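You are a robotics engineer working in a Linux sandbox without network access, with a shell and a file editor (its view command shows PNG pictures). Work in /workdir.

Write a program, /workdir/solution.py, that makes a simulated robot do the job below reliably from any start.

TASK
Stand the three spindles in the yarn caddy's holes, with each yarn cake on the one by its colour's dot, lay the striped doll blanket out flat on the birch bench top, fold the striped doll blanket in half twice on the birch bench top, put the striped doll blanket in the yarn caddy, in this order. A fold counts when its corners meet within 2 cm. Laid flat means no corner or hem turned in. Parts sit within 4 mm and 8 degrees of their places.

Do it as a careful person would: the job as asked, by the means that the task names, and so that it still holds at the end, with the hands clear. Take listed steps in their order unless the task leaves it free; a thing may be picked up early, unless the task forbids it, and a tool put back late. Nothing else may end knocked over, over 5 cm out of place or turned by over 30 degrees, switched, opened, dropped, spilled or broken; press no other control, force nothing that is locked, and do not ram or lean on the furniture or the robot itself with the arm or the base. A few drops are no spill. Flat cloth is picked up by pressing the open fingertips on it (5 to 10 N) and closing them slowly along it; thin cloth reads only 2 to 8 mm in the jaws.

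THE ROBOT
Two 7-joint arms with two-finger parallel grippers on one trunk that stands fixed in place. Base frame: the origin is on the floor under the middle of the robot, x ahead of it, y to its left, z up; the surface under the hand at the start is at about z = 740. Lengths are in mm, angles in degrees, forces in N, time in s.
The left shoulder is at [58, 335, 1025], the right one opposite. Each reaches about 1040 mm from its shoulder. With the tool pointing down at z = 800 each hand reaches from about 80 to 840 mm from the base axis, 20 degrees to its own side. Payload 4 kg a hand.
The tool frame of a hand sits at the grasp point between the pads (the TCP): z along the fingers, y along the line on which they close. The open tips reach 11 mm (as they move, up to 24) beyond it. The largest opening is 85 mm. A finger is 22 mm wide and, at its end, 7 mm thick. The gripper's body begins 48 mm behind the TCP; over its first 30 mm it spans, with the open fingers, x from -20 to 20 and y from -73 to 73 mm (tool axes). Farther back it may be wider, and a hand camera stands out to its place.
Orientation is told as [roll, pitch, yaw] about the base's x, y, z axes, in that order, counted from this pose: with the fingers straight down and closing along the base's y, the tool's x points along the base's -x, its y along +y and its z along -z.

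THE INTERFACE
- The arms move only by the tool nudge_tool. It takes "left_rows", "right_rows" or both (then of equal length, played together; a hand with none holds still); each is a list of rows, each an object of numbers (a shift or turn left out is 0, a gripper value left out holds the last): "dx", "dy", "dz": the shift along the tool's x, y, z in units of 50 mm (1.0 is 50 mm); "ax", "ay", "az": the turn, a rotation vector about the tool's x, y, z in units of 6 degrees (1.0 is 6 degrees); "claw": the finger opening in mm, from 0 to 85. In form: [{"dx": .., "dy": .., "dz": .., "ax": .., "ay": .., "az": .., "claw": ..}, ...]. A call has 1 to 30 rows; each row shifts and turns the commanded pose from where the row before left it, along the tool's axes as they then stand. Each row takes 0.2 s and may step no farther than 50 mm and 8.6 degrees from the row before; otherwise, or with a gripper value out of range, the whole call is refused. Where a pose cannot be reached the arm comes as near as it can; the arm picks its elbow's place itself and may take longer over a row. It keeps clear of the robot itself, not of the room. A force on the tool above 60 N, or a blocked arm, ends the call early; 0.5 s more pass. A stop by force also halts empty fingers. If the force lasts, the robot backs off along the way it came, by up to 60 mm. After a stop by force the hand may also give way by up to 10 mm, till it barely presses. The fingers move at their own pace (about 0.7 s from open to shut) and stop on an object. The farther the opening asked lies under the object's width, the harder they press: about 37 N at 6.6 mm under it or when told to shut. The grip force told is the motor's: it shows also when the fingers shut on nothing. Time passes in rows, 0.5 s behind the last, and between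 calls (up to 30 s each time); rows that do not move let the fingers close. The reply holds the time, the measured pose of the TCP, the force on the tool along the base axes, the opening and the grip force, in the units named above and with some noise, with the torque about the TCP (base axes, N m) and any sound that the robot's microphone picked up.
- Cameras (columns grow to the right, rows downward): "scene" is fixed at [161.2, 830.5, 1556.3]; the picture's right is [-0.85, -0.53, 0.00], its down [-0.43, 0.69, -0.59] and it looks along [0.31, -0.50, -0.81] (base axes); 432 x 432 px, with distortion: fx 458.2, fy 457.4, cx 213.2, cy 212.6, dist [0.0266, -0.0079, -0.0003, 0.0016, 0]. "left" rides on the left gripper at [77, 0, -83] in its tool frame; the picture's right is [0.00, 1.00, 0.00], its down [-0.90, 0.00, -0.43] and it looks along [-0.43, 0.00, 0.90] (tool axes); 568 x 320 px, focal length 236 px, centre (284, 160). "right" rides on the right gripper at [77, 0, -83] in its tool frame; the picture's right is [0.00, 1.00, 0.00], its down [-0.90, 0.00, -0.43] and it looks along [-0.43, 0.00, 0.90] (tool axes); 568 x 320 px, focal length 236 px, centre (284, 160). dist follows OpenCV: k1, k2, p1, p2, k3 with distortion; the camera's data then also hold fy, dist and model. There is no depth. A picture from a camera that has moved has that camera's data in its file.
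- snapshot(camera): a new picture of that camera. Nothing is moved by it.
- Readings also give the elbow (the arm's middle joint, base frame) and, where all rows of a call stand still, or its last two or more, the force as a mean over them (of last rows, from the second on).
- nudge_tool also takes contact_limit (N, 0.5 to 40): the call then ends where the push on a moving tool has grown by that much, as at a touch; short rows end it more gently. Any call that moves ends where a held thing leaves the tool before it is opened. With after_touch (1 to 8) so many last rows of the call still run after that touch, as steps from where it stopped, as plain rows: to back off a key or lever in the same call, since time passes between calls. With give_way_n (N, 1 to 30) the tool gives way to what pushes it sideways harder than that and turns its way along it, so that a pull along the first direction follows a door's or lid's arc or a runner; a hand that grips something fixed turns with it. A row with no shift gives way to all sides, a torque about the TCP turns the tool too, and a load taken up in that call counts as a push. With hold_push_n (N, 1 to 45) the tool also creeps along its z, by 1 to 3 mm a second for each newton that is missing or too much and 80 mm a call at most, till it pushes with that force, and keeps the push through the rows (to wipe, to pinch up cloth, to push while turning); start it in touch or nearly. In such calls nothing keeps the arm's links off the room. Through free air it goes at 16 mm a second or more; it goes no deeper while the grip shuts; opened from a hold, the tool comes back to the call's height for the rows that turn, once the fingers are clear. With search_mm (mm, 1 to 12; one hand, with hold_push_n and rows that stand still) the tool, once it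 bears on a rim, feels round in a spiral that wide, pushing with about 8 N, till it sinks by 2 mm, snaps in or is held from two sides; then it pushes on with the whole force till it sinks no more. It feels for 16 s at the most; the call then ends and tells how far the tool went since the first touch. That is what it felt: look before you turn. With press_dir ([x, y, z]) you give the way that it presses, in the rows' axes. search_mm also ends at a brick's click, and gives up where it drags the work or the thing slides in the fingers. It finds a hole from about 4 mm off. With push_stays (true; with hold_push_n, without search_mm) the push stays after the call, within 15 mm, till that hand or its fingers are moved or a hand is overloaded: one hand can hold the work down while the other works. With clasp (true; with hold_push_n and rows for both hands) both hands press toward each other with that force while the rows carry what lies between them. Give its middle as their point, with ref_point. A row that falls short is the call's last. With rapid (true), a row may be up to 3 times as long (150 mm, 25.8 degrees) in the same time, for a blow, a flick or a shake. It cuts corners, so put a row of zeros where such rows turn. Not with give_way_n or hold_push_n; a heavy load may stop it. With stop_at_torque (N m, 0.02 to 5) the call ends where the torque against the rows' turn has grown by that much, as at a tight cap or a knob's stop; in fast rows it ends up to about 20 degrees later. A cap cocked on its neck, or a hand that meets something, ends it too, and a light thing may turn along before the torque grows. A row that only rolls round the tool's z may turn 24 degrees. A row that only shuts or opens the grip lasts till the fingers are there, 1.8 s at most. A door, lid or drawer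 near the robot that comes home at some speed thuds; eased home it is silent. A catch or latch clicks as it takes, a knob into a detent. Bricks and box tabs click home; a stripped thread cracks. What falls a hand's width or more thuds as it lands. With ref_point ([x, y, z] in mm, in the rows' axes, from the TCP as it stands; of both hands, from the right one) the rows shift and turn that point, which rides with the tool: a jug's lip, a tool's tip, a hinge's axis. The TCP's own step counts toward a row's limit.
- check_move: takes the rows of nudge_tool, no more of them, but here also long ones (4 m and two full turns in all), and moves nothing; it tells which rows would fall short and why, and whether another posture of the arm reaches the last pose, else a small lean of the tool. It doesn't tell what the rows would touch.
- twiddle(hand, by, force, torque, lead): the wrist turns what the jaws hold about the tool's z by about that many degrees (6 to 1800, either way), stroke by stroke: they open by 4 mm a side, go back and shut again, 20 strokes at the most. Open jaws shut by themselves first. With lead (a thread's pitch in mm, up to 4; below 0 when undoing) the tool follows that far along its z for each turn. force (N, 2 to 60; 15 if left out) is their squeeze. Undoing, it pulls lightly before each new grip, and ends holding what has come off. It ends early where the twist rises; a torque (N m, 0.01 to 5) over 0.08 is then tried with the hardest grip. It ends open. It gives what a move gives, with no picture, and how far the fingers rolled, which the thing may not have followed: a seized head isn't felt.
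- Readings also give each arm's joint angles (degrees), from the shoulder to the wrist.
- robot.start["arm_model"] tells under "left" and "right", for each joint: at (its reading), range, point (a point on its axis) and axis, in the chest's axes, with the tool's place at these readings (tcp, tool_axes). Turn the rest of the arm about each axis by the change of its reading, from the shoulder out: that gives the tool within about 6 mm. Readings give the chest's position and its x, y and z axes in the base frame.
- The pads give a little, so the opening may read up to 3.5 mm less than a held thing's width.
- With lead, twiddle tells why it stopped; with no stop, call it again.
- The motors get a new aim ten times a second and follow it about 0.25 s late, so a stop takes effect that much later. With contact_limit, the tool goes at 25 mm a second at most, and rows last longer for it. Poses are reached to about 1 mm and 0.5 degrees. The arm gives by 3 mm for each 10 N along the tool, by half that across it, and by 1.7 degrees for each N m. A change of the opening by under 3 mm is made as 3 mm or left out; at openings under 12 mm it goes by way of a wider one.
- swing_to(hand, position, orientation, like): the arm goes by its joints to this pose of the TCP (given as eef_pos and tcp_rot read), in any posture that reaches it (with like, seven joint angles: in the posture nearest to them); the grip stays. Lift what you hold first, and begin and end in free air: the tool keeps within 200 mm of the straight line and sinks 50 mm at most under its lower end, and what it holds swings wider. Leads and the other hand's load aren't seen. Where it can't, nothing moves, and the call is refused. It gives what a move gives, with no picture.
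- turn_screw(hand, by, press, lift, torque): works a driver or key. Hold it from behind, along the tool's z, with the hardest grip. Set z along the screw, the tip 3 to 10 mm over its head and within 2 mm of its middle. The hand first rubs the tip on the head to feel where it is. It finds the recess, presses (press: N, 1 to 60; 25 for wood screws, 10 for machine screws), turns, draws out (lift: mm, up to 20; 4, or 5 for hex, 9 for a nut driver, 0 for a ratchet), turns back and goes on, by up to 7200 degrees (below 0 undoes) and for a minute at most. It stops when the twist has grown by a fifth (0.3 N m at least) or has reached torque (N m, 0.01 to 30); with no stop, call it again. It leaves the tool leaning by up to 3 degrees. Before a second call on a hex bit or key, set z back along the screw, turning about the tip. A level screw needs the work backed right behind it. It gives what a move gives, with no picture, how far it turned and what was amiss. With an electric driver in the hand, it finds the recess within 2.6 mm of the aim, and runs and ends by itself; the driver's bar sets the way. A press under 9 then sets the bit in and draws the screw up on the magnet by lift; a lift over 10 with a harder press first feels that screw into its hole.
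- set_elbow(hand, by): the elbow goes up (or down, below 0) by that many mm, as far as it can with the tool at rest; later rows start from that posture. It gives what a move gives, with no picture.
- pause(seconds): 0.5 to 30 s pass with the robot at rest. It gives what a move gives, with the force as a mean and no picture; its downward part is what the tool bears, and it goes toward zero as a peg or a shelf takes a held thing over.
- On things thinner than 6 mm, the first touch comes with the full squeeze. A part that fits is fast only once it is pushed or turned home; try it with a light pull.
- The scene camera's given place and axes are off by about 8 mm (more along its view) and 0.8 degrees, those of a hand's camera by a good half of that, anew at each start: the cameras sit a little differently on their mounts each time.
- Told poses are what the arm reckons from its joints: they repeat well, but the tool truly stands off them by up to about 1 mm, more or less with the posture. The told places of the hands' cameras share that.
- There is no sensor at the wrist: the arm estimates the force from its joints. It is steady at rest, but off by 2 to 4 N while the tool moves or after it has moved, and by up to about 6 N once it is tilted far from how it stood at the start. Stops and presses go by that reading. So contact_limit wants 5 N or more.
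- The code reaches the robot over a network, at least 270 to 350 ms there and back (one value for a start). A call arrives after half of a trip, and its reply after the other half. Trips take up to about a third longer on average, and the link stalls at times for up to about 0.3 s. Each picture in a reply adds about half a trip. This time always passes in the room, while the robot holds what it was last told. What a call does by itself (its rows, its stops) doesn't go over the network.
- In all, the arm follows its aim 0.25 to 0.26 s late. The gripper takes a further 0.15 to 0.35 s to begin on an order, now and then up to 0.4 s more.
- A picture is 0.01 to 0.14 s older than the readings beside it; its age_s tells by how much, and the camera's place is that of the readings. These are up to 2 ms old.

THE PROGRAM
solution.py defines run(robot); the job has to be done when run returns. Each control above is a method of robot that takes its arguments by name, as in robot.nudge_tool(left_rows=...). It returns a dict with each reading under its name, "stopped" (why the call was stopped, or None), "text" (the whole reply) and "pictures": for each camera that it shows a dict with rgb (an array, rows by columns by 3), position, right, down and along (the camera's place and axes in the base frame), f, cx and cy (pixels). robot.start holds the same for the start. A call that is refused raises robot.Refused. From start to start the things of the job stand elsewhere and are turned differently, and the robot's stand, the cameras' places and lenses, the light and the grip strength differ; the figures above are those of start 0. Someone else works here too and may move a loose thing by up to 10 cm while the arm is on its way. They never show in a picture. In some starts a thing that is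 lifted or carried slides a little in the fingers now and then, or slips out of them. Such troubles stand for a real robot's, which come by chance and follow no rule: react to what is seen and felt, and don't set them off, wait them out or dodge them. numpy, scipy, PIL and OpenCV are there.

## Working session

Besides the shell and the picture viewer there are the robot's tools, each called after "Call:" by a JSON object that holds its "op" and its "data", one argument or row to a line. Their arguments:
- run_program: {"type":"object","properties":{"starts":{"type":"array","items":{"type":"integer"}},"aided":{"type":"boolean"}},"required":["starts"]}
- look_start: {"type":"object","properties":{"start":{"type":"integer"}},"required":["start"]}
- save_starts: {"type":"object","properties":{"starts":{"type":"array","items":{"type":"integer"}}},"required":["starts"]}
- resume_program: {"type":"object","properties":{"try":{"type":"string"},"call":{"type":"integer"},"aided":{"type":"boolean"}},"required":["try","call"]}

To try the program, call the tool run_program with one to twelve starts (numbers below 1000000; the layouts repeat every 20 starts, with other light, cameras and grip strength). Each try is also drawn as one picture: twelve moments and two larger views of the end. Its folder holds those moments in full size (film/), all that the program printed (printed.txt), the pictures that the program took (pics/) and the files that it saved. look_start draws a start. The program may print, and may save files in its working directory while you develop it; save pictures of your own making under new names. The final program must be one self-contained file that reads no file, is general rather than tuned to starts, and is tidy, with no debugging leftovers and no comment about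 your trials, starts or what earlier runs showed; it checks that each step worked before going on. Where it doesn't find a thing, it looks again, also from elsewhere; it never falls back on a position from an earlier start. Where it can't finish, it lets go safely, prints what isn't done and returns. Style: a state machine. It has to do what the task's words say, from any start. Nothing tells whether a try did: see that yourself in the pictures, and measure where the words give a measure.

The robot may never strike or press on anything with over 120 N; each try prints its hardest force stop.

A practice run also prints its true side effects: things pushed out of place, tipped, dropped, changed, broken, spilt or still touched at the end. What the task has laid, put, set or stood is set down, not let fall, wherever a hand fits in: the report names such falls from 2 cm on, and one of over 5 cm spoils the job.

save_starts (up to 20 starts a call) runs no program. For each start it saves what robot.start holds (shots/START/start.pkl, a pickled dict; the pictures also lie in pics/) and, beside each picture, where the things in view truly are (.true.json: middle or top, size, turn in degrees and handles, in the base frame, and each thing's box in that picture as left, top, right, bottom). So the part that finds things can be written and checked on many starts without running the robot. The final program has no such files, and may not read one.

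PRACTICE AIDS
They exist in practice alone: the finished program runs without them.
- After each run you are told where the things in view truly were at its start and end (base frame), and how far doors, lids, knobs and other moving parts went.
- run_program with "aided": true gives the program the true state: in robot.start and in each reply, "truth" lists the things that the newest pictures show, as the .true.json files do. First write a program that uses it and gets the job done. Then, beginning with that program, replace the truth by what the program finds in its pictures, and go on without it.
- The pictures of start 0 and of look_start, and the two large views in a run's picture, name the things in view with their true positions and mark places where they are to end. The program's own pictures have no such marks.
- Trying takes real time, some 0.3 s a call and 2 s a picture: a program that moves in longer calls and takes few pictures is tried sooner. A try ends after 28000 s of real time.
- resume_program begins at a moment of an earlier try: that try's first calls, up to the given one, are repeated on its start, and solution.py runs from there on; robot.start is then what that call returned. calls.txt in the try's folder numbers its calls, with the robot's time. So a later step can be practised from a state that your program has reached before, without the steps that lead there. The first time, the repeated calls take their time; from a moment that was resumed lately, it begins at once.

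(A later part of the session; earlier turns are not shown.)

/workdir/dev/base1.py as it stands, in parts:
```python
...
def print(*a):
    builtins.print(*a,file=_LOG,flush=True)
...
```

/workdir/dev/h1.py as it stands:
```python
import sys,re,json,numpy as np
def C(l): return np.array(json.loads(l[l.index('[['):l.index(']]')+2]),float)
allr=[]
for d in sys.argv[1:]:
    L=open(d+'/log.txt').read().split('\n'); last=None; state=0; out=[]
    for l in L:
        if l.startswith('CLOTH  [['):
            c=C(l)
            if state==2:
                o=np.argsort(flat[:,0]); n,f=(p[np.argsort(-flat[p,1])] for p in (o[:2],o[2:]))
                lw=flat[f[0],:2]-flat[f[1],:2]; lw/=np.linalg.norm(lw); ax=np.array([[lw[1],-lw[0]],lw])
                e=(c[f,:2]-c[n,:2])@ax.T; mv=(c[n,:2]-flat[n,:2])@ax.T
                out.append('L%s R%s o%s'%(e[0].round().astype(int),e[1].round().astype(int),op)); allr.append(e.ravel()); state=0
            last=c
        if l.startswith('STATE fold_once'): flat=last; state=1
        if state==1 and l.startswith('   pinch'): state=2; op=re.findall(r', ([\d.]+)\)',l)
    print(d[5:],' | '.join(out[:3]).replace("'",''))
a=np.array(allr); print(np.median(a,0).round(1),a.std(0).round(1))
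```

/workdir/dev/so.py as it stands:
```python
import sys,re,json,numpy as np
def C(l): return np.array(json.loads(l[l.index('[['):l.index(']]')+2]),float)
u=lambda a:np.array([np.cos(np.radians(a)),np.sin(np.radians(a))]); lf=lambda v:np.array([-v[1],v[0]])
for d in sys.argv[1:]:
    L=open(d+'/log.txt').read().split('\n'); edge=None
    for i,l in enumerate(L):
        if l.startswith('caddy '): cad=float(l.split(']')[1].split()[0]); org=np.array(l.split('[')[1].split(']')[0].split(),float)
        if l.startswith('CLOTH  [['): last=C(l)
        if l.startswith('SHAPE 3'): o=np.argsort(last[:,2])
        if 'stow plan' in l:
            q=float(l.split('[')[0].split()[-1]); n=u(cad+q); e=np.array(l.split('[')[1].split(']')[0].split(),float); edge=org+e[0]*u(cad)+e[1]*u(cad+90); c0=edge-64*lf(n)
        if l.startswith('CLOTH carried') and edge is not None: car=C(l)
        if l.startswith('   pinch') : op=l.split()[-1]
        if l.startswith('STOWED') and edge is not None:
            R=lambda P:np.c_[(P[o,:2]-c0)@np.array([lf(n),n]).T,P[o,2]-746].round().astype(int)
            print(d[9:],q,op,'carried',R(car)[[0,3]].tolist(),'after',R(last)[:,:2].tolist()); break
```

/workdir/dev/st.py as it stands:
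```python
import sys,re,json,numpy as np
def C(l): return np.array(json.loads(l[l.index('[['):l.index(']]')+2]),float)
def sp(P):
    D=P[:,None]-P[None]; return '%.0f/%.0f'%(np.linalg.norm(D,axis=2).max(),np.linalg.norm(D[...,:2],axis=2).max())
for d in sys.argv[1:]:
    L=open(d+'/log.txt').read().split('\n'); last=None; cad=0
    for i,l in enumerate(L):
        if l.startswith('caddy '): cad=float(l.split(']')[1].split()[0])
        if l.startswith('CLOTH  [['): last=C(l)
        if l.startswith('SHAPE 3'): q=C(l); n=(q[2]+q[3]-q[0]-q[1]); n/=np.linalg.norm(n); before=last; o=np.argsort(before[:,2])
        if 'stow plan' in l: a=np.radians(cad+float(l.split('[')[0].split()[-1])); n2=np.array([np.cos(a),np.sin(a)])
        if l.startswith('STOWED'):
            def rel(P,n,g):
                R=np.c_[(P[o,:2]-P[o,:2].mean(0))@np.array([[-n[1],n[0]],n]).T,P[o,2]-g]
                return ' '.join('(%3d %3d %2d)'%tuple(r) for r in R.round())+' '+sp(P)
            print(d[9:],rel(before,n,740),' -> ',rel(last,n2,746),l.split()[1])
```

Call:
{"op": "run_program", "data": {
  "starts": [420,421,422,423,424,425,426,428,432,433,434,436],
  "aided": true
}}

```text
start 420: the program ran to its end; ended at 641 s after 272 calls; force stops 0; side effects: none; picture: runs/063_start420/film.png
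truly, at the start (base frame, mm): caddy spindle middle [491.0, 494.0, 752.0], turned 91.0 degrees; yarn cake middle [397.0, 552.0, 766.0], turned -89.0 degrees; caddy spindle middle [490.0, 554.0, 752.0], turned 91.0 degrees; yarn cake middle [395.0, 632.0, 766.0], turned -89.0 degrees; caddy spindle middle [489.0, 614.0, 752.0], turned 91.0 degrees; yarn cake middle [398.0, 472.0, 766.0], turned -89.0 degrees; striped doll blanket middle [447.0, 171.0, 765.0], its own corners [[462.0, 152.0, 743.0], [462.0, 260.0, 743.0], [402.0, 236.0, 758.0], [377.0, 44.0, 743.0]], 26% lying open; birch bench top top [635.0, 455.0, 740.0], turned -90.0 degrees; yarn caddy top [446.0, 553.0, 746.0], turned 91.0 degrees; yarn caddy middle [402.0, 552.0, 756.0], turned 91.0 degrees; orange jumper middle [663.0, -137.0, 769.0], its own corners (two of the hem, then the upper outer ends) [[769.0, -144.0, 744.0], [565.0, -207.0, 743.0], [609.0, -148.0, 743.0], [660.0, -86.0, 743.0]], the middle of its top edge [694.0, -191.0, 741.0], 17% lying open
truly, at the end (base frame, mm): caddy spindle middle [282.0, 631.0, 793.0], turned -130.0 degrees; yarn cake middle [285.0, 470.0, 790.0], turned -89.0 degrees; caddy spindle middle [284.0, 550.0, 793.0], turned -149.0 degrees; yarn cake middle [283.0, 549.0, 790.0], turned -89.0 degrees; caddy spindle middle [285.0, 470.0, 793.0], turned 45.0 degrees; yarn cake middle [282.0, 631.0, 790.0], turned -59.0 degrees; striped doll blanket middle [446.0, 554.0, 763.0], its own corners [[512.0, 483.0, 764.0], [500.0, 486.0, 749.0], [478.0, 505.0, 749.0], [509.0, 482.0, 777.0]], 24% lying open; birch bench top top [635.0, 455.0, 740.0], turned -90.0 degrees; yarn caddy top [446.0, 553.0, 746.0], turned 91.0 degrees; yarn caddy middle [402.0, 552.0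, 756.0], turned 91.0 degrees
Setback: a move ended early: stopped in row 14 (left hand): the held thing left the tool; the commanded pose is now the measured one
The job is done.

start 421: the program ran to its end; ended at 437 s after 192 calls; force stops 0; side effects: none; picture: runs/063_start421/film.png
truly, at the start (base frame, mm): caddy spindle middle [575.0, 413.0, 752.0], turned 63.0 degrees; yarn cake middle [519.0, 508.0, 766.0], turned -117.0 degrees; caddy spindle middle [602.0, 467.0, 752.0], turned 63.0 degrees; yarn cake middle [554.0, 580.0, 766.0], turned -116.0 degrees; caddy spindle middle [629.0, 520.0, 752.0], turned 63.0 degrees; yarn cake middle [483.0, 437.0, 766.0], turned -116.0 degrees; striped doll blanket middle [397.0, 120.0, 765.0], its own corners [[412.0, 101.0, 743.0], [412.0, 210.0, 743.0], [352.0, 186.0, 758.0], [327.0, -6.0, 743.0]], 26% lying open; birch bench top top [585.0, 405.0, 740.0], turned -90.0 degrees; yarn caddy top [562.0, 486.0, 746.0], turned 64.0 degrees; yarn caddy middle [523.0, 506.0, 756.0], turned 64.0 degrees; orange jumper middle [613.0, -187.0, 769.0], its own corners (two of the hem, then the upper outer ends) [[719.0, -194.0, 744.0], [515.0, -258.0, 743.0], [559.0, -198.0, 743.0], [610.0, -136.0, 743.0]], the middle of its top edge [644.0, -242.0, 741.0], 17% lying open
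truly, at the end (base frame, mm): caddy spindle middle [453.0, 630.0, 793.0], turned -130.0 degrees; yarn cake middle [381.0, 487.0, 790.0], turned -116.0 degrees; caddy spindle middle [417.0, 558.0, 793.0], turned -149.0 degrees; yarn cake middle [418.0, 559.0, 790.0], turned -117.0 degrees; caddy spindle middle [381.0, 488.0, 793.0], turned -160.0 degrees; yarn cake middle [453.0, 630.0, 790.0], turned -86.0 degrees; striped doll blanket middle [560.0, 488.0, 761.0], its own corners [[582.0, 397.0, 749.0], [570.0, 392.0, 759.0], [591.0, 396.0, 758.0], [587.0, 395.0, 754.0]], 26% lying open; birch bench top top [585.0, 405.0, 740.0], turned -90.0 degrees; yarn caddy top [562.0, 486.0, 746.0], turned 63.0 degrees; yarn caddy middle [523.0, 506.0, 756.0], turned 63.0 degrees
The job is done.

start 422: the program ran to its end; ended at 533 s after 226 calls; force stops 0; side effects: none; picture: runs/063_start422/film.png
truly, at the start (base frame, mm): caddy spindle middle [598.0, 674.0, 752.0], turned 156.0 degrees; yarn cake middle [505.0, 614.0, 766.0], turned -24.0 degrees; caddy spindle middle [543.0, 699.0, 752.0], turned 156.0 degrees; yarn cake middle [432.0, 647.0, 766.0], turned -24.0 degrees; caddy spindle middle [489.0, 724.0, 752.0], turned 156.0 degrees; yarn cake middle [578.0, 581.0, 766.0], turned -24.0 degrees; striped doll blanket middle [447.0, 171.0, 765.0], its own corners [[462.0, 152.0, 743.0], [462.0, 260.0, 743.0], [402.0, 236.0, 758.0], [377.0, 44.0, 743.0]], 26% lying open; birch bench top top [635.0, 455.0, 740.0], turned -90.0 degrees; yarn caddy top [525.0, 658.0, 746.0], turned 156.0 degrees; yarn caddy middle [507.0, 618.0, 756.0], turned 156.0 degrees; orange jumper middle [663.0, -137.0, 769.0], its own corners (two of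 the hem, then the upper outer ends) [[769.0, -144.0, 744.0], [565.0, -207.0, 743.0], [609.0, -148.0, 743.0], [660.0, -86.0, 743.0]], the middle of its top edge [694.0, -191.0, 741.0], 17% lying open
truly, at the end (base frame, mm): caddy spindle middle [458.0, 510.0, 793.0], turned 23.0 degrees; yarn cake middle [531.0, 476.0, 790.0], turned -44.0 degrees; caddy spindle middle [531.0, 477.0, 793.0], turned 9.0 degrees; yarn cake middle [458.0, 511.0, 790.0], turned -39.0 degrees; caddy spindle middle [385.0, 544.0, 793.0], turned -150.0 degrees; yarn cake middle [384.0, 545.0, 790.0], turned 3.0 degrees; striped doll blanket middle [531.0, 659.0, 761.0], its own corners [[619.0, 686.0, 749.0], [623.0, 669.0, 762.0], [631.0, 685.0, 756.0], [631.0, 678.0, 751.0]], 26% lying open; birch bench top top [635.0, 455.0, 740.0], turned -90.0 degrees; yarn caddy top [525.0, 658.0, 746.0], turned 156.0 degrees; yarn caddy middle [507.0, 618.0, 756.0], turned 156.0 degrees
The job is done.

start 423: the program ran to its end; ended at 420 s after 191 calls; force stops 0; side effects: none; picture: runs/063_start423/film.png
truly, at the start (base frame, mm): caddy spindle middle [554.0, 400.0, 752.0], turned 108.0 degrees; yarn cake middle [446.0, 428.0, 766.0], turned -72.0 degrees; caddy spindle middle [535.0, 457.0, 752.0], turned 108.0 degrees; yarn cake middle [422.0, 505.0, 766.0], turned -72.0 degrees; caddy spindle middle [517.0, 514.0, 752.0], turned 108.0 degrees; yarn cake middle [471.0, 352.0, 766.0], turned -72.0 degrees; striped doll blanket middle [397.0, 20.0, 765.0], its own corners [[412.0, 1.0, 743.0], [412.0, 110.0, 743.0], [352.0, 86.0, 758.0], [327.0, -106.0, 743.0]], 26% lying open; birch bench top top [585.0, 305.0, 740.0], turned -90.0 degrees;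 yarn caddy top [493.0, 444.0, 746.0], turned 108.0 degrees; yarn caddy middle [451.0, 430.0, 756.0], turned 108.0 degrees
truly, at the end (base frame, mm): caddy spindle middle [338.0, 393.0, 793.0], turned 40.0 degrees; yarn cake middle [364.0, 318.0, 790.0], turned -87.0 degrees; caddy spindle middle [314.0, 470.0, 793.0], turned -180.0 degrees; yarn cake middle [339.0, 394.0, 790.0], turned -87.0 degrees; caddy spindle middle [364.0, 317.0, 793.0], turned 20.0 degrees; yarn cake middle [315.0, 470.0, 790.0], turned -42.0 degrees; striped doll blanket middle [497.0, 443.0, 762.0], its own corners [[556.0, 389.0, 749.0], [568.0, 384.0, 773.0], [581.0, 389.0, 768.0], [584.0, 390.0, 763.0]], 25% lying open; birch bench top top [585.0, 305.0, 740.0], turned -90.0 degrees; yarn caddy top [493.0, 444.0, 746.0], turned 108.0 degrees; yarn caddy middle [451.0, 430.0, 756.0], turned 108.0 degrees
The job is done.

start 424: the program ran to its end; ended at 481 s after 202 calls; force stops 0; side effects: none; picture: runs/063_start424/film.png
truly, at the start (base frame, mm): caddy spindle middle [650.0, 542.0, 752.0], turned 125.0 degrees; yarn cake middle [539.0, 538.0, 766.0], turned -55.0 degrees; caddy spindle middle [616.0, 591.0, 752.0], turned 125.0 degrees; yarn cake middle [493.0, 604.0, 766.0], turned -55.0 degrees; caddy spindle middle [582.0, 641.0, 752.0], turned 125.0 degrees; yarn cake middle [584.0, 472.0, 766.0], turned -55.0 degrees; striped doll blanket middle [497.0, 121.0, 765.0], its own corners [[512.0, 102.0, 743.0], [512.0, 210.0, 743.0], [452.0, 186.0, 758.0], [427.0, -6.0, 743.0]], 26% lying open; birch bench top top [685.0, 405.0, 740.0], turned -90.0 degrees; yarn caddy top [579.0, 566.0, 746.0], turned 125.0 degrees; yarn caddy middle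 [543.0, 541.0, 756.0], turned 125.0 degrees
truly, at the end (base frame, mm): caddy spindle middle [491.0, 408.0, 793.0], turned 14.0 degrees; yarn cake middle [491.0, 408.0, 790.0], turned -71.0 degrees; caddy spindle middle [445.0, 475.0, 793.0], turned -160.0 degrees; yarn cake middle [446.0, 475.0, 790.0], turned -65.0 degrees; caddy spindle middle [400.0, 541.0, 793.0], turned -150.0 degrees; yarn cake middle [401.0, 542.0, 790.0], turned -40.0 degrees; striped doll blanket middle [575.0, 562.0, 761.0], its own corners [[662.0, 542.0, 749.0], [661.0, 523.0, 762.0], [673.0, 531.0, 755.0], [673.0, 531.0, 750.0]], 26% lying open; birch bench top top [685.0, 405.0, 740.0], turned -90.0 degrees; yarn caddy top [579.0, 566.0, 746.0], turned 125.0 degrees; yarn caddy middle [543.0, 541.0, 756.0], turned 125.0 degrees
The job is done.

start 425: the program ran to its end; ended at 461 s after 203 calls; force stops 0; side effects: none; picture: runs/063_start425/film.png
truly, at the start (base frame, mm): caddy spindle middle [504.0, 314.0, 752.0], turned 67.0 degrees; yarn cake middle [441.0, 406.0, 766.0], turned -113.0 degrees; caddy spindle middle [527.0, 369.0, 752.0], turned 67.0 degrees; yarn cake middle [473.0, 480.0, 766.0], turned -113.0 degrees; caddy spindle middle [551.0, 425.0, 752.0], turned 67.0 degrees; yarn cake middle [410.0, 333.0, 766.0], turned -113.0 degrees; striped doll blanket middle [397.0, 21.0, 765.0], its own corners [[412.0, 2.0, 743.0], [412.0, 110.0, 743.0], [352.0, 86.0, 758.0], [327.0, -106.0, 743.0]], 26% lying open; birch bench top top [585.0, 305.0, 740.0], turned -90.0 degrees; yarn caddy top [486.0, 387.0, 746.0], turned 67.0 degrees; yarn caddy middle [446.0, 404.0, 756.0], turned 67.0 degrees
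truly, at the end (base frame, mm): caddy spindle middle [368.0, 525.0, 793.0], turned -162.0 degrees; yarn cake middle [308.0, 377.0, 790.0], turned -113.0 degrees; caddy spindle middle [337.0, 451.0, 793.0], turned -179.0 degrees; yarn cake middle [338.0, 451.0, 790.0], turned -113.0 degrees; caddy spindle middle [307.0, 377.0, 793.0], turned 20.0 degrees; yarn cake middle [368.0, 524.0, 790.0], turned -83.0 degrees; striped doll blanket middle [484.0, 388.0, 762.0], its own corners [[496.0, 303.0, 749.0], [506.0, 295.0, 777.0], [518.0, 293.0, 764.0], [517.0, 290.0, 759.0]], 26% lying open; birch bench top top [585.0, 305.0, 740.0], turned -90.0 degrees; yarn caddy top [486.0, 387.0, 746.0], turned 67.0 degrees; yarn caddy middle [446.0, 404.0, 756.0], turned 67.0 degrees
The job is done.

start 426: the program ran to its end; ended at 728 s after 304 calls; force stops 0; side effects: none; picture: runs/063_start426/film.png
truly, at the start (base frame, mm): caddy spindle middle [526.0, 688.0, 752.0], turned 163.0 degrees; yarn cake middle [442.0, 616.0, 766.0], turned -17.0 degrees; caddy spindle middle [469.0, 706.0, 752.0], turned 163.0 degrees; yarn cake middle [365.0, 640.0, 766.0], turned -17.0 degrees; caddy spindle middle [412.0, 723.0, 752.0], turned 163.0 degrees; yarn cake middle [518.0, 593.0, 766.0], turned -17.0 degrees; striped doll blanket middle [447.0, 170.0, 765.0], its own corners [[462.0, 151.0, 743.0], [462.0, 260.0, 743.0], [402.0, 236.0, 758.0], [377.0, 44.0, 743.0]], 26% lying open; birch bench top top [635.0, 455.0, 740.0], turned -90.0 degrees; yarn caddy top [456.0, 663.0, 746.0], turned 163.0 degrees; yarn caddy middle [443.0, 621.0, 756.0], turned 163.0 degrees; orange jumper middle [663.0, -137.0, 769.0], its own corners (two of the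 hem, then the upper outer ends) [[769.0, -144.0, 744.0], [565.0, -208.0, 743.0], [609.0, -148.0, 743.0], [660.0, -86.0, 743.0]], the middle of its top edge [694.0, -192.0, 741.0], 17% lying open
truly, at the end (base frame, mm): caddy spindle middle [408.0, 509.0, 793.0], turned 32.0 degrees; yarn cake middle [485.0, 484.0, 790.0], turned -33.0 degrees; caddy spindle middle [485.0, 485.0, 793.0], turned 20.0 degrees; yarn cake middle [408.0, 509.0, 790.0], turned -32.0 degrees; caddy spindle middle [332.0, 532.0, 793.0], turned -150.0 degrees; yarn cake middle [331.0, 532.0, 790.0], turned -17.0 degrees; striped doll blanket middle [461.0, 670.0, 761.0], its own corners [[550.0, 701.0, 749.0], [554.0, 688.0, 763.0], [558.0, 696.0, 759.0], [559.0, 701.0, 754.0]], 25% lying open; birch bench top top [635.0, 455.0, 740.0], turned -90.0 degrees; yarn caddy top [456.0, 663.0, 746.0], turned 163.0 degrees; yarn caddy middle [443.0, 621.0, 756.0], turned 163.0 degrees
Setback: a spindle or cake does not show
The job is done.

start 428: the program ran to its end; ended at 426 s after 187 calls; force stops 0; side effects: none; picture: runs/063_start428/film.png
truly, at the start (base frame, mm): caddy spindle middle [578.0, 372.0, 752.0], turned 93.0 degrees; yarn cake middle [482.0, 428.0, 766.0], turned -87.0 degrees; caddy spindle middle [575.0, 432.0, 752.0], turned 93.0 degrees; yarn cake middle [478.0, 508.0, 766.0], turned -87.0 degrees; caddy spindle middle [572.0, 492.0, 752.0], turned 93.0 degrees; yarn cake middle [485.0, 348.0, 766.0], turned -87.0 degrees; striped doll blanket middle [397.0, 21.0, 765.0], its own corners [[412.0, 2.0, 743.0], [412.0, 110.0, 743.0], [352.0, 86.0, 758.0], [327.0, -106.0, 743.0]], 26% lying open; birch bench top top [585.0,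 305.0, 740.0], turned -90.0 degrees; yarn caddy top [531.0, 430.0, 746.0], turned 93.0 degrees; yarn caddy middle [487.0, 428.0, 756.0], turned 93.0 degrees
truly, at the end (base frame, mm): caddy spindle middle [365.0, 503.0, 793.0], turned -155.0 degrees; yarn cake middle [372.0, 342.0, 790.0], turned -102.0 degrees; caddy spindle middle [369.0, 423.0, 793.0], turned 180.0 degrees; yarn cake middle [369.0, 423.0, 790.0], turned -87.0 degrees; caddy spindle middle [372.0, 343.0, 793.0], turned 19.0 degrees; yarn cake middle [366.0, 503.0, 790.0], turned -58.0 degrees; striped doll blanket middle [529.0, 429.0, 762.0], its own corners [[585.0, 355.0, 750.0], [587.0, 354.0, 773.0], [597.0, 360.0, 758.0], [595.0, 356.0, 754.0]], 25% lying open; birch bench top top [585.0, 305.0, 740.0], turned -90.0 degrees; yarn caddy top [531.0, 430.0, 746.0], turned 93.0 degrees; yarn caddy middle [487.0, 428.0, 756.0], turned 93.0 degrees
The job is done.

start 432: the program ran to its end; ended at 433 s after 193 calls; force stops 0; side effects: none; picture: runs/063_start432/film.png
truly, at the start (base frame, mm): caddy spindle middle [380.0, 419.0, 752.0], turned 31.0 degrees; yarn cake middle [382.0, 530.0, 766.0], turned -149.0 degrees; caddy spindle middle [431.0, 451.0, 752.0], turned 31.0 degrees; yarn cake middle [451.0, 572.0, 766.0], turned -149.0 degrees; caddy spindle middle [482.0, 482.0, 752.0], turned 31.0 degrees; yarn cake middle [314.0, 489.0, 766.0], turned -149.0 degrees; striped doll blanket middle [397.0, 171.0, 765.0], its own corners [[412.0, 152.0, 743.0], [412.0, 260.0, 743.0], [352.0, 236.0, 758.0], [327.0, 44.0, 743.0]], 26% lying open; birch bench top top [585.0, 455.0, 740.0], turned -90.0 degrees; yarn caddy top [408.0, 489.0, 746.0],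 turned 31.0 degrees; yarn caddy middle [385.0, 526.0, 756.0], turned 31.0 degrees; orange jumper middle [613.0, -137.0, 769.0], its own corners (two of the hem, then the upper outer ends) [[719.0, -144.0, 744.0], [515.0, -207.0, 743.0], [559.0, -148.0, 743.0], [610.0, -86.0, 743.0]], the middle of its top edge [644.0, -191.0, 741.0], 17% lying open
truly, at the end (base frame, mm): caddy spindle middle [391.0, 669.0, 793.0], turned -126.0 degrees; yarn cake middle [255.0, 585.0, 790.0], turned -133.0 degrees; caddy spindle middle [323.0, 627.0, 793.0], turned -139.0 degrees; yarn cake middle [323.0, 626.0, 790.0], turned -134.0 degrees; caddy spindle middle [255.0, 585.0, 793.0], turned -150.0 degrees; yarn cake middle [391.0, 668.0, 790.0], turned -134.0 degrees; striped doll blanket middle [408.0, 489.0, 761.0], its own corners [[498.0, 470.0, 749.0], [495.0, 453.0, 763.0], [508.0, 461.0, 757.0], [504.0, 460.0, 752.0]], 26% lying open; birch bench top top [585.0, 455.0, 740.0], turned -90.0 degrees; yarn caddy top [408.0, 489.0, 746.0], turned 31.0 degrees; yarn caddy middle [385.0, 526.0, 756.0], turned 31.0 degrees
The job is done.

start 433: the program ran to its end; ended at 451 s after 187 calls; force stops 0; side effects: none; picture: runs/063_start433/film.png
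truly, at the start (base frame, mm): caddy spindle middle [399.0, 452.0, 752.0], turned -19.0 degrees; yarn cake middle [486.0, 522.0, 766.0], turned 161.0 degrees; caddy spindle middle [456.0, 433.0, 752.0], turned -19.0 degrees; yarn cake middle [561.0, 496.0, 766.0], turned 161.0 degrees; caddy spindle middle [512.0, 414.0, 752.0], turned -19.0 degrees; yarn cake middle [410.0, 547.0, 766.0], turned 161.0 degrees; striped doll blanket middle [447.0, 170.0, 765.0], its own corners [[462.0, 151.0, 743.0], [462.0, 260.0, 743.0], [402.0, 236.0, 758.0], [377.0, 44.0, 743.0]], 26% lying open; birch bench top top [635.0, 455.0, 740.0], turned -90.0 degrees; yarn caddy top [470.0, 475.0, 746.0], turned -19.0 degrees; yarn caddy middle [484.0, 517.0, 756.0], turned -19.0 degrees
truly, at the end (base frame, mm): caddy spindle middle [444.0, 651.0, 793.0], turned -130.0 degrees; yarn cake middle [444.0, 650.0, 790.0], turned 176.0 degrees; caddy spindle middle [520.0, 625.0, 793.0], turned -130.0 degrees; yarn cake middle [521.0, 625.0, 790.0], turned 176.0 degrees; caddy spindle middle [596.0, 599.0, 793.0], turned -127.0 degrees; yarn cake middle [597.0, 598.0, 790.0], turned 162.0 degrees; striped doll blanket middle [470.0, 472.0, 761.0], its own corners [[488.0, 392.0, 749.0], [495.0, 379.0, 774.0], [509.0, 377.0, 766.0], [504.0, 374.0, 762.0]], 26% lying open; birch bench top top [635.0, 455.0, 740.0], turned -90.0 degrees; yarn caddy top [468.0, 472.0, 746.0], turned -19.0 degrees; yarn caddy middle [482.0, 514.0, 756.0], turned -19.0 degrees
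The job is done.

start 434: the program ran to its end; ended at 1085 s after 443 calls; force stops 0; side effects: none; picture: runs/063_start434/film.png
truly, at the start (base frame, mm): caddy spindle middle [377.0, 404.0, 752.0], turned -15.0 degrees; yarn cake middle [459.0, 479.0, 766.0], turned 165.0 degrees; caddy spindle middle [435.0, 389.0, 752.0], turned -15.0 degrees; yarn cake middle [536.0, 458.0, 766.0], turned 165.0 degrees; caddy spindle middle [493.0, 373.0, 752.0], turned -15.0 degrees; yarn cake middle [382.0, 500.0, 766.0], turned 165.0 degrees; striped doll blanket middle [397.0, 120.0, 765.0], its own corners [[412.0, 101.0, 743.0], [412.0, 210.0, 743.0], [352.0, 186.0, 758.0], [327.0, -6.0, 743.0]], 26% lying open; birch bench top top [585.0, 405.0, 740.0], turned -90.0 degrees; yarn caddy top [446.0, 432.0, 746.0], turned -15.0 degrees; yarn caddy middle [458.0, 474.0, 756.0], turned -15.0 degrees; orange jumper middle [613.0, -187.0, 769.0], its own corners (two of the hem, then the upper outer ends) [[719.0, -194.0, 744.0], [515.0, -258.0, 743.0], [559.0, -198.0, 743.0], [610.0, -136.0, 743.0]], the middle of its top edge [644.0, -242.0, 741.0], 17% lying open
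truly, at the end (base frame, mm): caddy spindle middle [412.0, 609.0, 793.0], turned -140.0 degrees; yarn cake middle [412.0, 610.0, 790.0], turned 180.0 degrees; caddy spindle middle [489.0, 588.0, 793.0], turned -140.0 degrees; yarn cake middle [488.0, 587.0, 790.0], turned -180.0 degrees; caddy spindle middle [566.0, 567.0, 793.0], turned -139.0 degrees; yarn cake middle [566.0, 567.0, 790.0], turned 165.0 degrees; striped doll blanket middle [452.0, 430.0, 761.0], its own corners [[491.0, 349.0, 749.0], [482.0, 343.0, 763.0], [492.0, 338.0, 755.0], [489.0, 337.0, 749.0]], 25% lying open; birch bench top top [585.0, 405.0, 740.0], turned -90.0 degrees; yarn caddy top [446.0, 432.0, 746.0], turned -15.0 degrees; yarn caddy middle [458.0, 474.0, 756.0], turned -15.0 degrees
Setback: the fingers have missed the cloth
Setback: a move ended early: stopped in row 8 (left hand): the held thing left the tool; the commanded pose is now the measured one
Setback: the fingers have missed the cloth
Not done: put it in the caddy.

start 436: the program ran to its end; ended at 434 s after 189 calls; force stops 0; side effects: none; picture: runs/063_start436/film.png
truly, at the start (base frame, mm): caddy spindle middle [521.0, 395.0, 752.0], turned 57.0 degrees; yarn cake middle [475.0, 496.0, 766.0], turned -123.0 degrees; caddy spindle middle [553.0, 445.0, 752.0], turned 57.0 degrees; yarn cake middle [518.0, 563.0, 766.0], turned -123.0 degrees; caddy spindle middle [586.0, 496.0, 752.0], turned 57.0 degrees; yarn cake middle [431.0, 429.0, 766.0], turned -123.0 degrees; striped doll blanket middle [397.0, 121.0, 765.0], its own corners [[412.0, 102.0, 743.0], [412.0, 210.0, 743.0], [352.0, 186.0, 758.0], [327.0, -6.0, 743.0]], 26% lying open; birch bench top top [585.0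, 405.0, 740.0], turned -90.0 degrees; yarn caddy top [516.0, 469.0, 746.0], turned 57.0 degrees; yarn caddy middle [479.0, 493.0, 756.0], turned 57.0 degrees
truly, at the end (base frame, mm): caddy spindle middle [423.0, 624.0, 793.0], turned -142.0 degrees; yarn cake middle [336.0, 491.0, 790.0], turned -108.0 degrees; caddy spindle middle [379.0, 558.0, 793.0], turned -153.0 degrees; yarn cake middle [380.0, 558.0, 790.0], turned -108.0 degrees; caddy spindle middle [336.0, 491.0, 793.0], turned -160.0 degrees; yarn cake middle [424.0, 624.0, 790.0], turned -93.0 degrees; striped doll blanket middle [508.0, 470.0, 761.0], its own corners [[513.0, 374.0, 754.0], [505.0, 375.0, 777.0], [524.0, 371.0, 767.0], [522.0, 371.0, 762.0]], 26% lying open; birch bench top top [585.0, 405.0, 740.0], turned -90.0 degrees; yarn caddy top [516.0, 469.0, 746.0], turned 57.0 degrees; yarn caddy middle [479.0, 493.0, 756.0], turned 57.0 degrees
The job is done.
```

```bash
cd /workdir; python3 dev/st.py runs/063_* | uniq; python3 dev/so.py runs/063_*; python3 dev/h1.py runs/063_*; for d in runs/063_*; do echo $d $(grep -c "^STATE" $d/log.txt) $(grep "^STATE" $d/log.txt | awk '{print $2}' | sed -n '/survey/,$p' | grep -v survey | tr '\n' ' ' | cut -c1-200); done; ls -l --time-style=full-iso runs/063_*/log.txt | awk '{print $7,$9}'
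```

```text
start420 (  1  -6  3) ( -4  -2  7) ( -1   3 13) (  4   6 21) 22/12  ->  ( 21  16  3) (  0  -3  3) (-12  -6 18) ( -9  -7 31) 48/40 True
start421 (  3  -3  3) ( -3   0  9) ( -8   6 12) (  9  -2 17) 19/19  ->  (  1   2  3) ( -4   2  8) ( -7   5 12) ( 10  -8 13) 21/21 True
start422 ( -2   4  3) (  2  -5  8) ( -7   0 13) (  8   1 19) 19/15  ->  ( -3   9  3) ( -1  -5  5) ( -7  -2 10) ( 11  -2 16) 22/18 True
start423 ( -1  -2  3) ( -4  -1  9) ( -4   1 14) (  9   1 19) 19/13  ->  ( 15   6  3) (-12  -2 17) ( -9  -2 22) (  5  -3 27) 31/28 True
start424 (  2  -2  3) ( -4  -2  9) ( -5   2 14) (  8   2 19) 18/13  ->  ( -1  11  3) ( -4  -4  4) ( -4  -4  9) ( 10  -4 16) 23/19 True
start425 (  5  -5  3) ( -3  -1  8) ( -5   4 13) (  3   1 18) 16/13  ->  ( 15   2  3) ( -9  -2 13) ( -9   1 18) (  3  -1 31) 31/25 True
start426 (  2  -4  3) ( -4   0  8) ( -3   0 14) (  5   3 19) 18/9  ->  ( -3   6  3) ( -5  -2  8) (  0  -3 13) (  8  -1 17) 20/14 True
start428 (  4  -8  3) ( -3   0  9) ( -7   7 12) (  7   2 18) 20/18  ->  (  6  -1  4) ( -4   0  8) ( -6   3 12) (  4  -2 27) 23/13 True
start432 (  2  -2  3) ( -4  -1  8) ( -6   1 13) (  7   2 19) 17/13  ->  ( -2   9  3) ( -2  -2  6) ( -6  -4 11) (  9  -4 17) 22/17 True
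start433 (  4  -2  3) ( -3  -2  9) ( -5   4 14) (  4   1 18) 15/11  ->  ( 14   7  3) ( -7  -5 16) (-11   0 20) (  3  -3 28) 31/26 True
start436 (  3  -4  3) ( -4  -3  9) ( -6   6 13) (  8   1 18) 17/15  ->  (  3  -1  8) ( -6   2 16) ( -8   3 21) ( 10  -4 31) 24/19 True
start420 0.0 12.0)] carried [[38, 92, 130], [11, 120, 214]] after [[33, 19], [12, 0], [0, -3], [3, -4]]
start421 0.0 10.4)] carried [[42, 78, 165], [19, 103, 210]] after [[7, -1], [2, 0], [-1, 2], [16, -11]]
start422 0.0 12.9)] carried [[24, 81, 162], [30, 118, 219]] after [[0, -5], [2, -19], [-4, -16], [14, -15]]
start423 0.0 12.5)] carried [[20, 85, 159], [15, 102, 205]] after [[21, -2], [-6, -10], [-2, -10], [11, -11]]
start424 0.0 14.7)] carried [[33, 91, 162], [25, 95, 206]] after [[10, 1], [7, -14], [7, -14], [21, -14]]
start425 0.0 13.3)] carried [[28, 82, 166], [12, 98, 199]] after [[24, -7], [-1, -11], [0, -8], [12, -10]]
start426 0.0 12.8)] carried [[23, 81, 172], [13, 94, 199]] after [[1, -10], [-2, -19], [3, -19], [12, -18]]
start428 0.0 11.2)] carried [[36, 78, 161], [17, 97, 203]] after [[14, -10], [4, -9], [2, -5], [12, -11]]
start432 90.0 14.0)] carried [[22, 88, 165], [17, 96, 201]] after [[-3, 6], [-3, -6], [-7, -7], [8, -7]]
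start433 90.0 13.1)] carried [[23, 85, 162], [12, 91, 195]] after [[21, -5], [0, -17], [-4, -12], [10, -15]]
start436 0.0 12.8)] carried [[39, 78, 164], [21, 106, 211]] after [[15, -13], [6, -10], [4, -9], [22, -16]]
063_start420 L[-6 -7] R[ 3 -5] o[5.2, 4.8]
063_start421 L[ 7 -6] R[ 4 -6] o[4.8, 5.2]
063_start422 L[ 0 -7] R[-9  4] o[6.0, 2.8]
063_start423 L[-2 -6] R[ 3 -4] o[5.3, 4.1]
063_start424 L[-2 -7] R[ 2 -6] o[3.9, 3.9]
063_start425 L[  0 -12] R[ 6 -9] o[5.9, 5.9]
063_start426 L[  3 -10] R[10 -9] o[5.2, 4.8] | L[-2 -7] R[ 7 -4] o[4.8, 5.2]
063_start428 L[ 0 -6] R[10 -6] o[5.6, 5.3]
063_start432 L[ 0 -6] R[ 2 -6] o[4.5, 3.9]
063_start433 L[ 1 -7] R[ 2 -7] o[5.6, 3.6]
063_start434 L[-14 -13] R[-13  -8] o[5.2, 4.8] | L[-15 -17] R[-15  -9] o[5.6, 4.4] | L[328  -8] R[325  -2] o[6.0, 2.0]
063_start436 L[ 1 -7] R[ 3 -7] o[5.9, 5.9]
[-0.3 -7.   3.  -5.9] [80.1  3.1 78.7  3.1]
runs/063_start420 40 spread let_go spread spread spread fold_once fold_twice stow start inspect
runs/063_start421 34 spread fold_once fold_twice stow start inspect
runs/063_start422 38 spread spread fold_once fold_twice stow start inspect pick_cake thread_cake inspect
runs/063_start423 33 spread fold_once fold_twice stow start inspect
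runs/063_start424 35 spread spread fold_once fold_twice stow start inspect
runs/063_start425 35 spread spread fold_once fold_twice stow start inspect
runs/063_start426 48 spread fold_once fold_twice spread spread spread spread fold_once fold_twice stow start inspect
runs/063_start428 33 spread fold_once fold_twice stow start inspect
runs/063_start432 34 spread fold_once fold_twice stow start inspect
runs/063_start433 34 spread fold_once fold_twice stow start inspect
runs/063_start434 61 spread spread spread fold_once spread let_go spread spread fold_once spread let_go spread fold_once let_go spread spread spread spread fold_once fold_twice stow
runs/063_start436 33 spread fold_once fold_twice stow start inspect
00:13:48.111895749 runs/063_start420/log.txt
00:04:38.539920430 runs/063_start421/log.txt
00:08:45.003909362 runs/063_start422/log.txt
00:04:17.783921362 runs/063_start423/log.txt
00:06:45.399914733 runs/063_start424/log.txt
00:05:26.307918285 runs/063_start425/log.txt
00:16:09.723889390 runs/063_start426/log.txt
00:04:33.835920641 runs/063_start428/log.txt
00:04:18.539921328 runs/063_start432/log.txt
00:04:54.639919707 runs/063_start433/log.txt
00:34:43.468354018 runs/063_start434/log.txt
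00:04:12.507921599 runs/063_start436/log.txt
```

```bash
cd /workdir; for d in $(grep -l "^VARIANT" runs/0[3456]*/log.txt); do v=$(grep "^VARIANT" $d | head -1 | cut -c9-230); a=$(grep -E "^REL.* after|^STACK" $d | tail -1 | sed 's/.*after//; s/, /,/g' | cut -c1-90); echo "$(echo $d | cut -c6-17) $v =>$a"; done > /tmp/all.txt; wc /tmp/all.txt; cut -c1-3 /tmp/all.txt | uniq -c
```

```text
  14   79 1500 /tmp/all.txt
      1 037
      1 038
      1 039
      1 040
      1 041
      1 042
      1 043
      1 044
      1 045
      1 058
      1 059
      1 060
      1 061
      1 062
```

```bash
cd /workdir; cat /tmp/all.txt; ls runs | cut -c1-3 | uniq -c | tail -32 | tr '\n' ' '; ls dev; for n in 046 047 048 049 050 051 053 054 056; do echo == $n; grep -h "^REL" runs/${n}_*/log.txt | grep after | sed 's/, /,/g' | cut -c5-100 | head -14; done
```

```text
037_start110 SECOND_NIP=0.5 =>
038_start110 SECOND_NIP=0.5 =>STACK end [[-2,-7,6],[-6,-8,11],[-5,5,15]]
039_start110 SECOND_NIP=0.3 =>STACK end [[-2,-7,5],[-6,-23,9],[-5,-5,17]]
040_start110 STEPS=False =>STACK end [[2,-43,0],[-2,-6,5],[-4,11,12]]
041_start110 STEPS=True =>STACK end [[-2,-6,8],[28,91,27],[7,60,36]]
042_start110 LEANS=(0,15,35,45,45,40); LIFT=15; OPEN=50; AWAY=50 =>
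043_start110 LEANS=(0,15,35,45,25,0) =>STACK end [[37,7,10],[-1,-7,11],[0,13,15]]
044_start110 LEANS=(0,8,16,18,12,0) =>STACK end [[-2,-6,6],[-4,-2,11],[-5,12,16]]
045_start110 WAY=((236,60),(200,105),(138,124),(78,106),(40,62),(32,26)) =>STACK end [[-1,-7,10],[46,87,27],[-1,30,55]]
058_start410 BASE='057_start410'; V=dict(name='REAL',watch=True) => [[14,-20,3],[4,-31,3],[9,-31,10],[6,-18,19]] 15 50.4
059_start410 BASE='057_start410'; V=dict(name='BENCH',watch=True,bench=True) => [[0,11,3],[0,0,7],[-1,0,12],[2,7,18]] 11 49.6
060_start410 BASE='057_start410'; V=dict(name='NOPUSH',way=((124,165,0,28),(114,119,0,28),(60,50,0,28),(33,24,0,28),(34,4,0,28))) => [[9,-3,3],[2,-14,4],[8,-14,10],[7,-4,21]] 13 50.4
061_start410 BASE='057_start410'; V=dict(name='HIGH',way=((124,165,0,28),(114,119,0,28),(60,50,0,28),(33,22,0,28)),leave=((5,40,0,28),(5,110,0,28))) => [[-2,-3,3],[-5,-13,6],[2,-14,10],[8,-9,18]] 13 50.4
062_start410 BASE='057_start410'; V=dict(name='SWING',way=((124,165,0,28),(114,119,0,28),(70,62,8,28),(36,24,16,28),(34,2,14,28),(35,2,0,28))) => [[6,-3,3],[-5,-13,4],[4,-16,10],[1,-5,20]] 15 50.0
      1 032       1 033       1 034       1 035      10 036       1 037       1 038       1 039       1 040       1 041       1 042       1 043       1 044       1 045      12 046      12 047      12 048       8 049      12 050      12 051      12 052      12 053      12 054      12 055      12 056      12 057       1 058       1 059       1 060       1 061       1 062      12 063 armdata.py
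base0.py
base1.py
bf.py
bl.py
brief.sh
cl.py
cv.py
e2.py
e3.py
e4.py
e5.py
e6.py
e7.py
ed.py
ex.sh
f1.py
f1b.py
f1c.py
f2.py
fc.py
fc2.py
final.sh
fs.py
fv.py
g1.py
g2.py
h1.py
kin.py
kinds.py
last.sh
lastpic.py
lay.py
lg.sh
mk.sh
mk2.sh
mont.py
mont2.py
off.py
pics.py
pk.py
plan.py
plan2.py
plan3.py
plan4.py
plan5.py
plan6.py
q.sh
q3.py
r0.py
r1.py
r10.py
r11.py
r2.py
r3.py
r4.py
r5.py
r6.py
r7.py
r8.py
r9.py
rec.py
rep.sh
rl.py
seq.py
seqs.sh
sf.py
sf2.py
sg.py
sg2.py
sh.py
sl.sh
so.py
sp.py
st.py
stack.py
sv.py
tmp1.py
tv.py
two.py
== 046
now after [[12,2,3],[5,-6,5],[-2,-2,7],[13,-7,21]] 22/16
now after [[9,9,3],[5,-3,4],[-2,-2,9],[14,-8,14]] 20/18
pivot after [[3,21,3],[3,8,6],[-5,11,10],[9,5,16]] 21/17
pivot after [[20,38,3],[10,16,3],[4,20,5],[12,16,11]] 25/25
bite54pivot after [[6,10,3],[1,7,8],[-4,7,13],[4,12,18]] 15/10
bite54pivot after [[4,1,3],[-1,-16,4],[1,-19,7],[12,-17,13]] 23/21
bite54 after [[7,24,2],[-2,20,6],[-5,8,3],[4,9,14]] 20/20
bite54 after [[9,25,2],[-2,15,5],[-1,0,3],[7,1,9]] 26/26
pivot after [[7,6,3],[9,2,8],[-4,9,10],[9,6,19]] 16/15
pivot after [[7,14,3],[13,-1,4],[0,4,9],[14,1,17]] 20/16
now after [[25,0,3],[-4,0,3],[20,-5,6],[9,2,14]] 29/29
now after [[22,3,2],[-3,-5,3],[18,-9,3],[8,-4,11]] 27/27
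bite54 after [[6,0,3],[4,-10,7],[-4,-7,11],[5,0,18]] 15/12
bite54 after [[6,41,3],[5,-8,3],[-4,-3,7],[6,2,13]] 49/49
== 047
== 048
64/46 after [[5,2,3],[0,-2,7],[-4,1,12],[6,1,18]] 15/10
64/46 after [[1,23,3],[-3,9,4],[-6,9,9],[6,8,15]] 20/16
48/46 after [[-2,4,3],[1,-1,11],[2,-7,14],[11,-6,25]] 27/16
48/46 after [[-5,9,3],[1,1,5],[1,-5,7],[8,-4,17]] 23/18
48/38 after [[3,9,3],[-1,-7,14],[-4,-4,20],[12,-8,31]] 34/19
48/38 after [[-5,3,3],[-2,-4,7],[-8,3,11],[9,-5,20]] 23/19
34/44 after [[30,-27,6],[8,-23,9],[3,-12,6],[9,2,17]] 38/36
34/44 after [[33,-20,13],[11,-19,7],[3,-3,4],[4,10,12]] 42/42
48/46 after [[5,3,3],[0,-1,8],[-2,-2,13],[13,-6,21]] 21/15
48/46 after [[4,-11,3],[-4,-1,7],[-6,-6,12],[10,-9,18]] 19/15
34/44 after [[-7,22,3],[7,0,3],[1,-11,3],[9,-7,16]] 36/34
34/44 after [[-1,82,3],[6,25,5],[-1,-3,3],[7,0,8]] 85/85
64/46 after [[2,-1,3],[-3,1,9],[-8,0,15],[6,-2,19]] 17/14
64/46 after [[2,10,3],[3,-3,8],[-3,0,12],[10,-2,18]] 21/15
== 049
== 050
S0 0 after [[6,13,3],[5,10,8],[0,12,12],[18,-1,11]] 22 85.2
S0 1 after [[11,19,3],[0,19,7],[-4,20,12],[14,6,8]] 22 84.8
S0 2 after [[5,29,3],[-2,32,7],[-3,26,9],[14,10,3]] 27 84.8
S0 3 after [[2,41,3],[-2,0,3],[-1,1,8],[18,-12,3]] 55 85.2
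S3 0 after [[6,9,3],[-3,7,7],[-1,6,12],[7,1,18]] 12 85.1
S3 1 after [[6,17,3],[-4,12,7],[-1,8,12],[7,3,15]] 14 85.1
S3 2 after [[-1,26,3],[-8,18,7],[-6,14,11],[7,3,9]] 25 84.8
S3 3 after [[0,41,3],[-2,7,3],[0,1,6],[18,-8,4]] 52 85.1
S1 0 after [[14,-25,3],[0,-20,16],[-4,-19,24],[12,-21,34]] 19 85.2
S1 1 after [[31,-17,3],[5,-14,23],[0,-9,30],[19,-11,42]] 32 84.9
S1 2 after [[40,-14,3],[8,-13,10],[1,-6,19],[18,-9,35]] 39 85.2
S2 0 after [[26,5,3],[17,-4,17],[1,-2,14],[13,-11,27]] 25 85.1
S2 1 after [[8,7,3],[14,0,7],[-3,5,6],[13,-9,12]] 21 85.1
S2 2 after [[8,9,3],[11,2,7],[-5,8,9],[13,-6,12]] 22 85.1
== 051
P1 0 after [[18,13,3],[11,9,9],[0,12,7],[8,2,20]] 18 85.2
P1 1 after [[14,15,3],[7,13,6],[-5,17,4],[4,4,13]] 19 85.2
P1 2 after [[10,20,3],[0,19,5],[-10,22,5],[0,8,12]] 21 85.2
P1 3 after [[12,24,2],[3,18,5],[-8,21,6],[4,6,11]] 20 85.2
P2 0 after [[6,8,3],[4,4,7],[-4,5,12],[7,-6,15]] 16 85.1
P2 1 after [[5,18,3],[3,13,7],[-4,14,12],[10,0,13]] 19 85.1
P2 2 after [[3,26,3],[2,18,7],[-4,19,11],[8,5,12]] 21 85.1
P2 3 after [[15,13,3],[3,16,3],[-1,17,6],[8,4,17]] 17 85.1
P3 0 after [[9,-1,3],[2,-5,6],[-2,-8,10],[5,-8,17]] 13 85.1
P3 1 after [[10,1,3],[4,-8,4],[1,-9,8],[8,-11,15]] 13 85.1
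P3 2 after [[6,1,3],[-1,-10,3],[-3,-13,7],[6,-15,14]] 16 84.8
P3 3 after [[9,3,3],[5,-9,3],[-2,-10,6],[7,-13,14]] 17 85.1
P1 0 after [[12,8,3],[3,9,5],[-2,11,9],[13,-2,15]] 20 85.2
P1 1 after [[15,11,3],[5,5,4],[0,6,8],[16,-7,12]] 21 85.2
== 053
SIDE 0 after [[-28,4,3],[-34,7,8],[-29,11,13],[-10,2,18]] 24 85.3
SIDE 1 after [[-14,-5,3],[-18,-4,9],[-11,0,13],[8,-6,19]] 26 84.8
SIDE 2 after [[-13,-2,3],[-17,-1,9],[-10,6,13],[9,-1,19]] 26 85.3
SIDE 3 after [[-7,-3,3],[-12,0,9],[-5,7,13],[13,0,19]] 25 85.3
DIAG 0 after [[0,6,3],[-6,1,7],[-9,3,11],[-2,1,18]] 9 85.3
DIAG 1 after [[-1,7,3],[-4,4,7],[-10,7,9],[-2,4,19]] 9 85.3
DIAG 2 after [[3,2,3],[-2,-1,6],[-9,0,10],[1,-4,17]] 12 85.3
DIAG 3 after [[3,5,2],[-2,2,6],[-9,1,10],[2,-3,17]] 13 85.3
REV 0 after [[11,5,3],[-1,2,4],[0,0,10],[7,-6,18]] 12 85.1
REV 1 after [[11,7,3],[-3,2,3],[-2,1,8],[7,-9,12]] 16 85.1
REV 2 after [[11,7,3],[-5,1,3],[-5,1,8],[7,-10,10]] 17 85.1
REV 3 after [[14,8,2],[-6,5,4],[-4,3,8],[10,-10,5]] 22 85.1
DIAG 0 after [[1,-7,3],[-7,-10,8],[-12,-2,9],[-3,-3,20]] 14 84.7
DIAG 1 after [[4,-4,3],[-8,-13,9],[-13,-5,8],[-1,-2,20]] 17 84.7
== 054
== 056
DRAG 0 after [[8,-4,3],[-1,-2,7],[-3,-2,12],[7,-2,18]] 11 85.1
DRAG 1 after [[18,-5,3],[6,0,5],[4,-1,10],[16,0,18]] 15 85.1
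DRAG 2 after [[11,-4,3],[2,1,6],[-1,-3,10],[12,-2,18]] 13 85.1
TURN 0 after [[-9,-22,3],[-13,-26,8],[-15,-25,13],[1,-27,17]] 16 85.3
TURN 1 after [[-11,9,6],[-16,-12,3],[-19,-14,8],[-6,-26,17]] 36 85.0
BOTH 0 after [[-1,-38,3],[-9,-35,9],[-19,-24,5],[-10,-29,21]] 22 84.7
BOTH 1 after [[-21,-55,3],[-25,-54,8],[-32,-49,11],[-19,-54,18]] 15 85.1
BOTH 2 after [[-28,-50,3],[-26,-62,8],[-35,-50,12],[-18,-60,17]] 20 85.1
DRAG 0 after [[5,-3,3],[-7,-9,7],[-6,-11,12],[1,-9,18]] 14 85.1
DRAG 1 after [[10,6,2],[-2,0,5],[-1,-2,10],[7,-1,17]] 14 84.7
DRAG 2 after [[6,2,2],[-9,-9,4],[-8,-10,9],[2,-9,16]] 18 85.1
TURN 0 after [[1,-26,15],[-12,-25,13],[-13,-25,20],[-7,-22,30]] 14 84.9
TURN 1 after [[3,-50,20],[-13,-51,19],[-15,-51,24],[-13,-40,30]] 19 85.2
TURN 2 after [[7,-73,21],[-7,-76,19],[-11,-70,19],[-13,-54,25]] 28 85.2
```

```bash
cd /workdir; python3 - <<'EOF'
import glob,cv2,numpy as np,re
ims=[]
for s in (423,425,433,420,436,424):
    d='runs/063_start%d'%s
    f=sorted(glob.glob(d+'/pics/*left.png'))
    print(s,len(f),[x.split('/')[-1] for x in f[-4:]])
    a=cv2.imread(f[-3]); b=cv2.imread(f[-2])
    ims.append(np.hstack([a,b]))
cv2.imwrite('tmp/v.png',np.vstack(ims[:4]))
EOF
```

```text
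423 43 ['212_left.png', '221_left.png', '226_left.png', '228_left.png']
425 44 ['226_left.png', '233_left.png', '239_left.png', '241_left.png']
433 44 ['207_left.png', '215_left.png', '221_left.png', '223_left.png']
420 46 ['298_left.png', '307_left.png', '312_left.png', '315_left.png']
436 43 ['208_left.png', '217_left.png', '223_left.png', '225_left.png']
424 43 ['224_left.png', '232_left.png', '238_left.png', '240_left.png']
```

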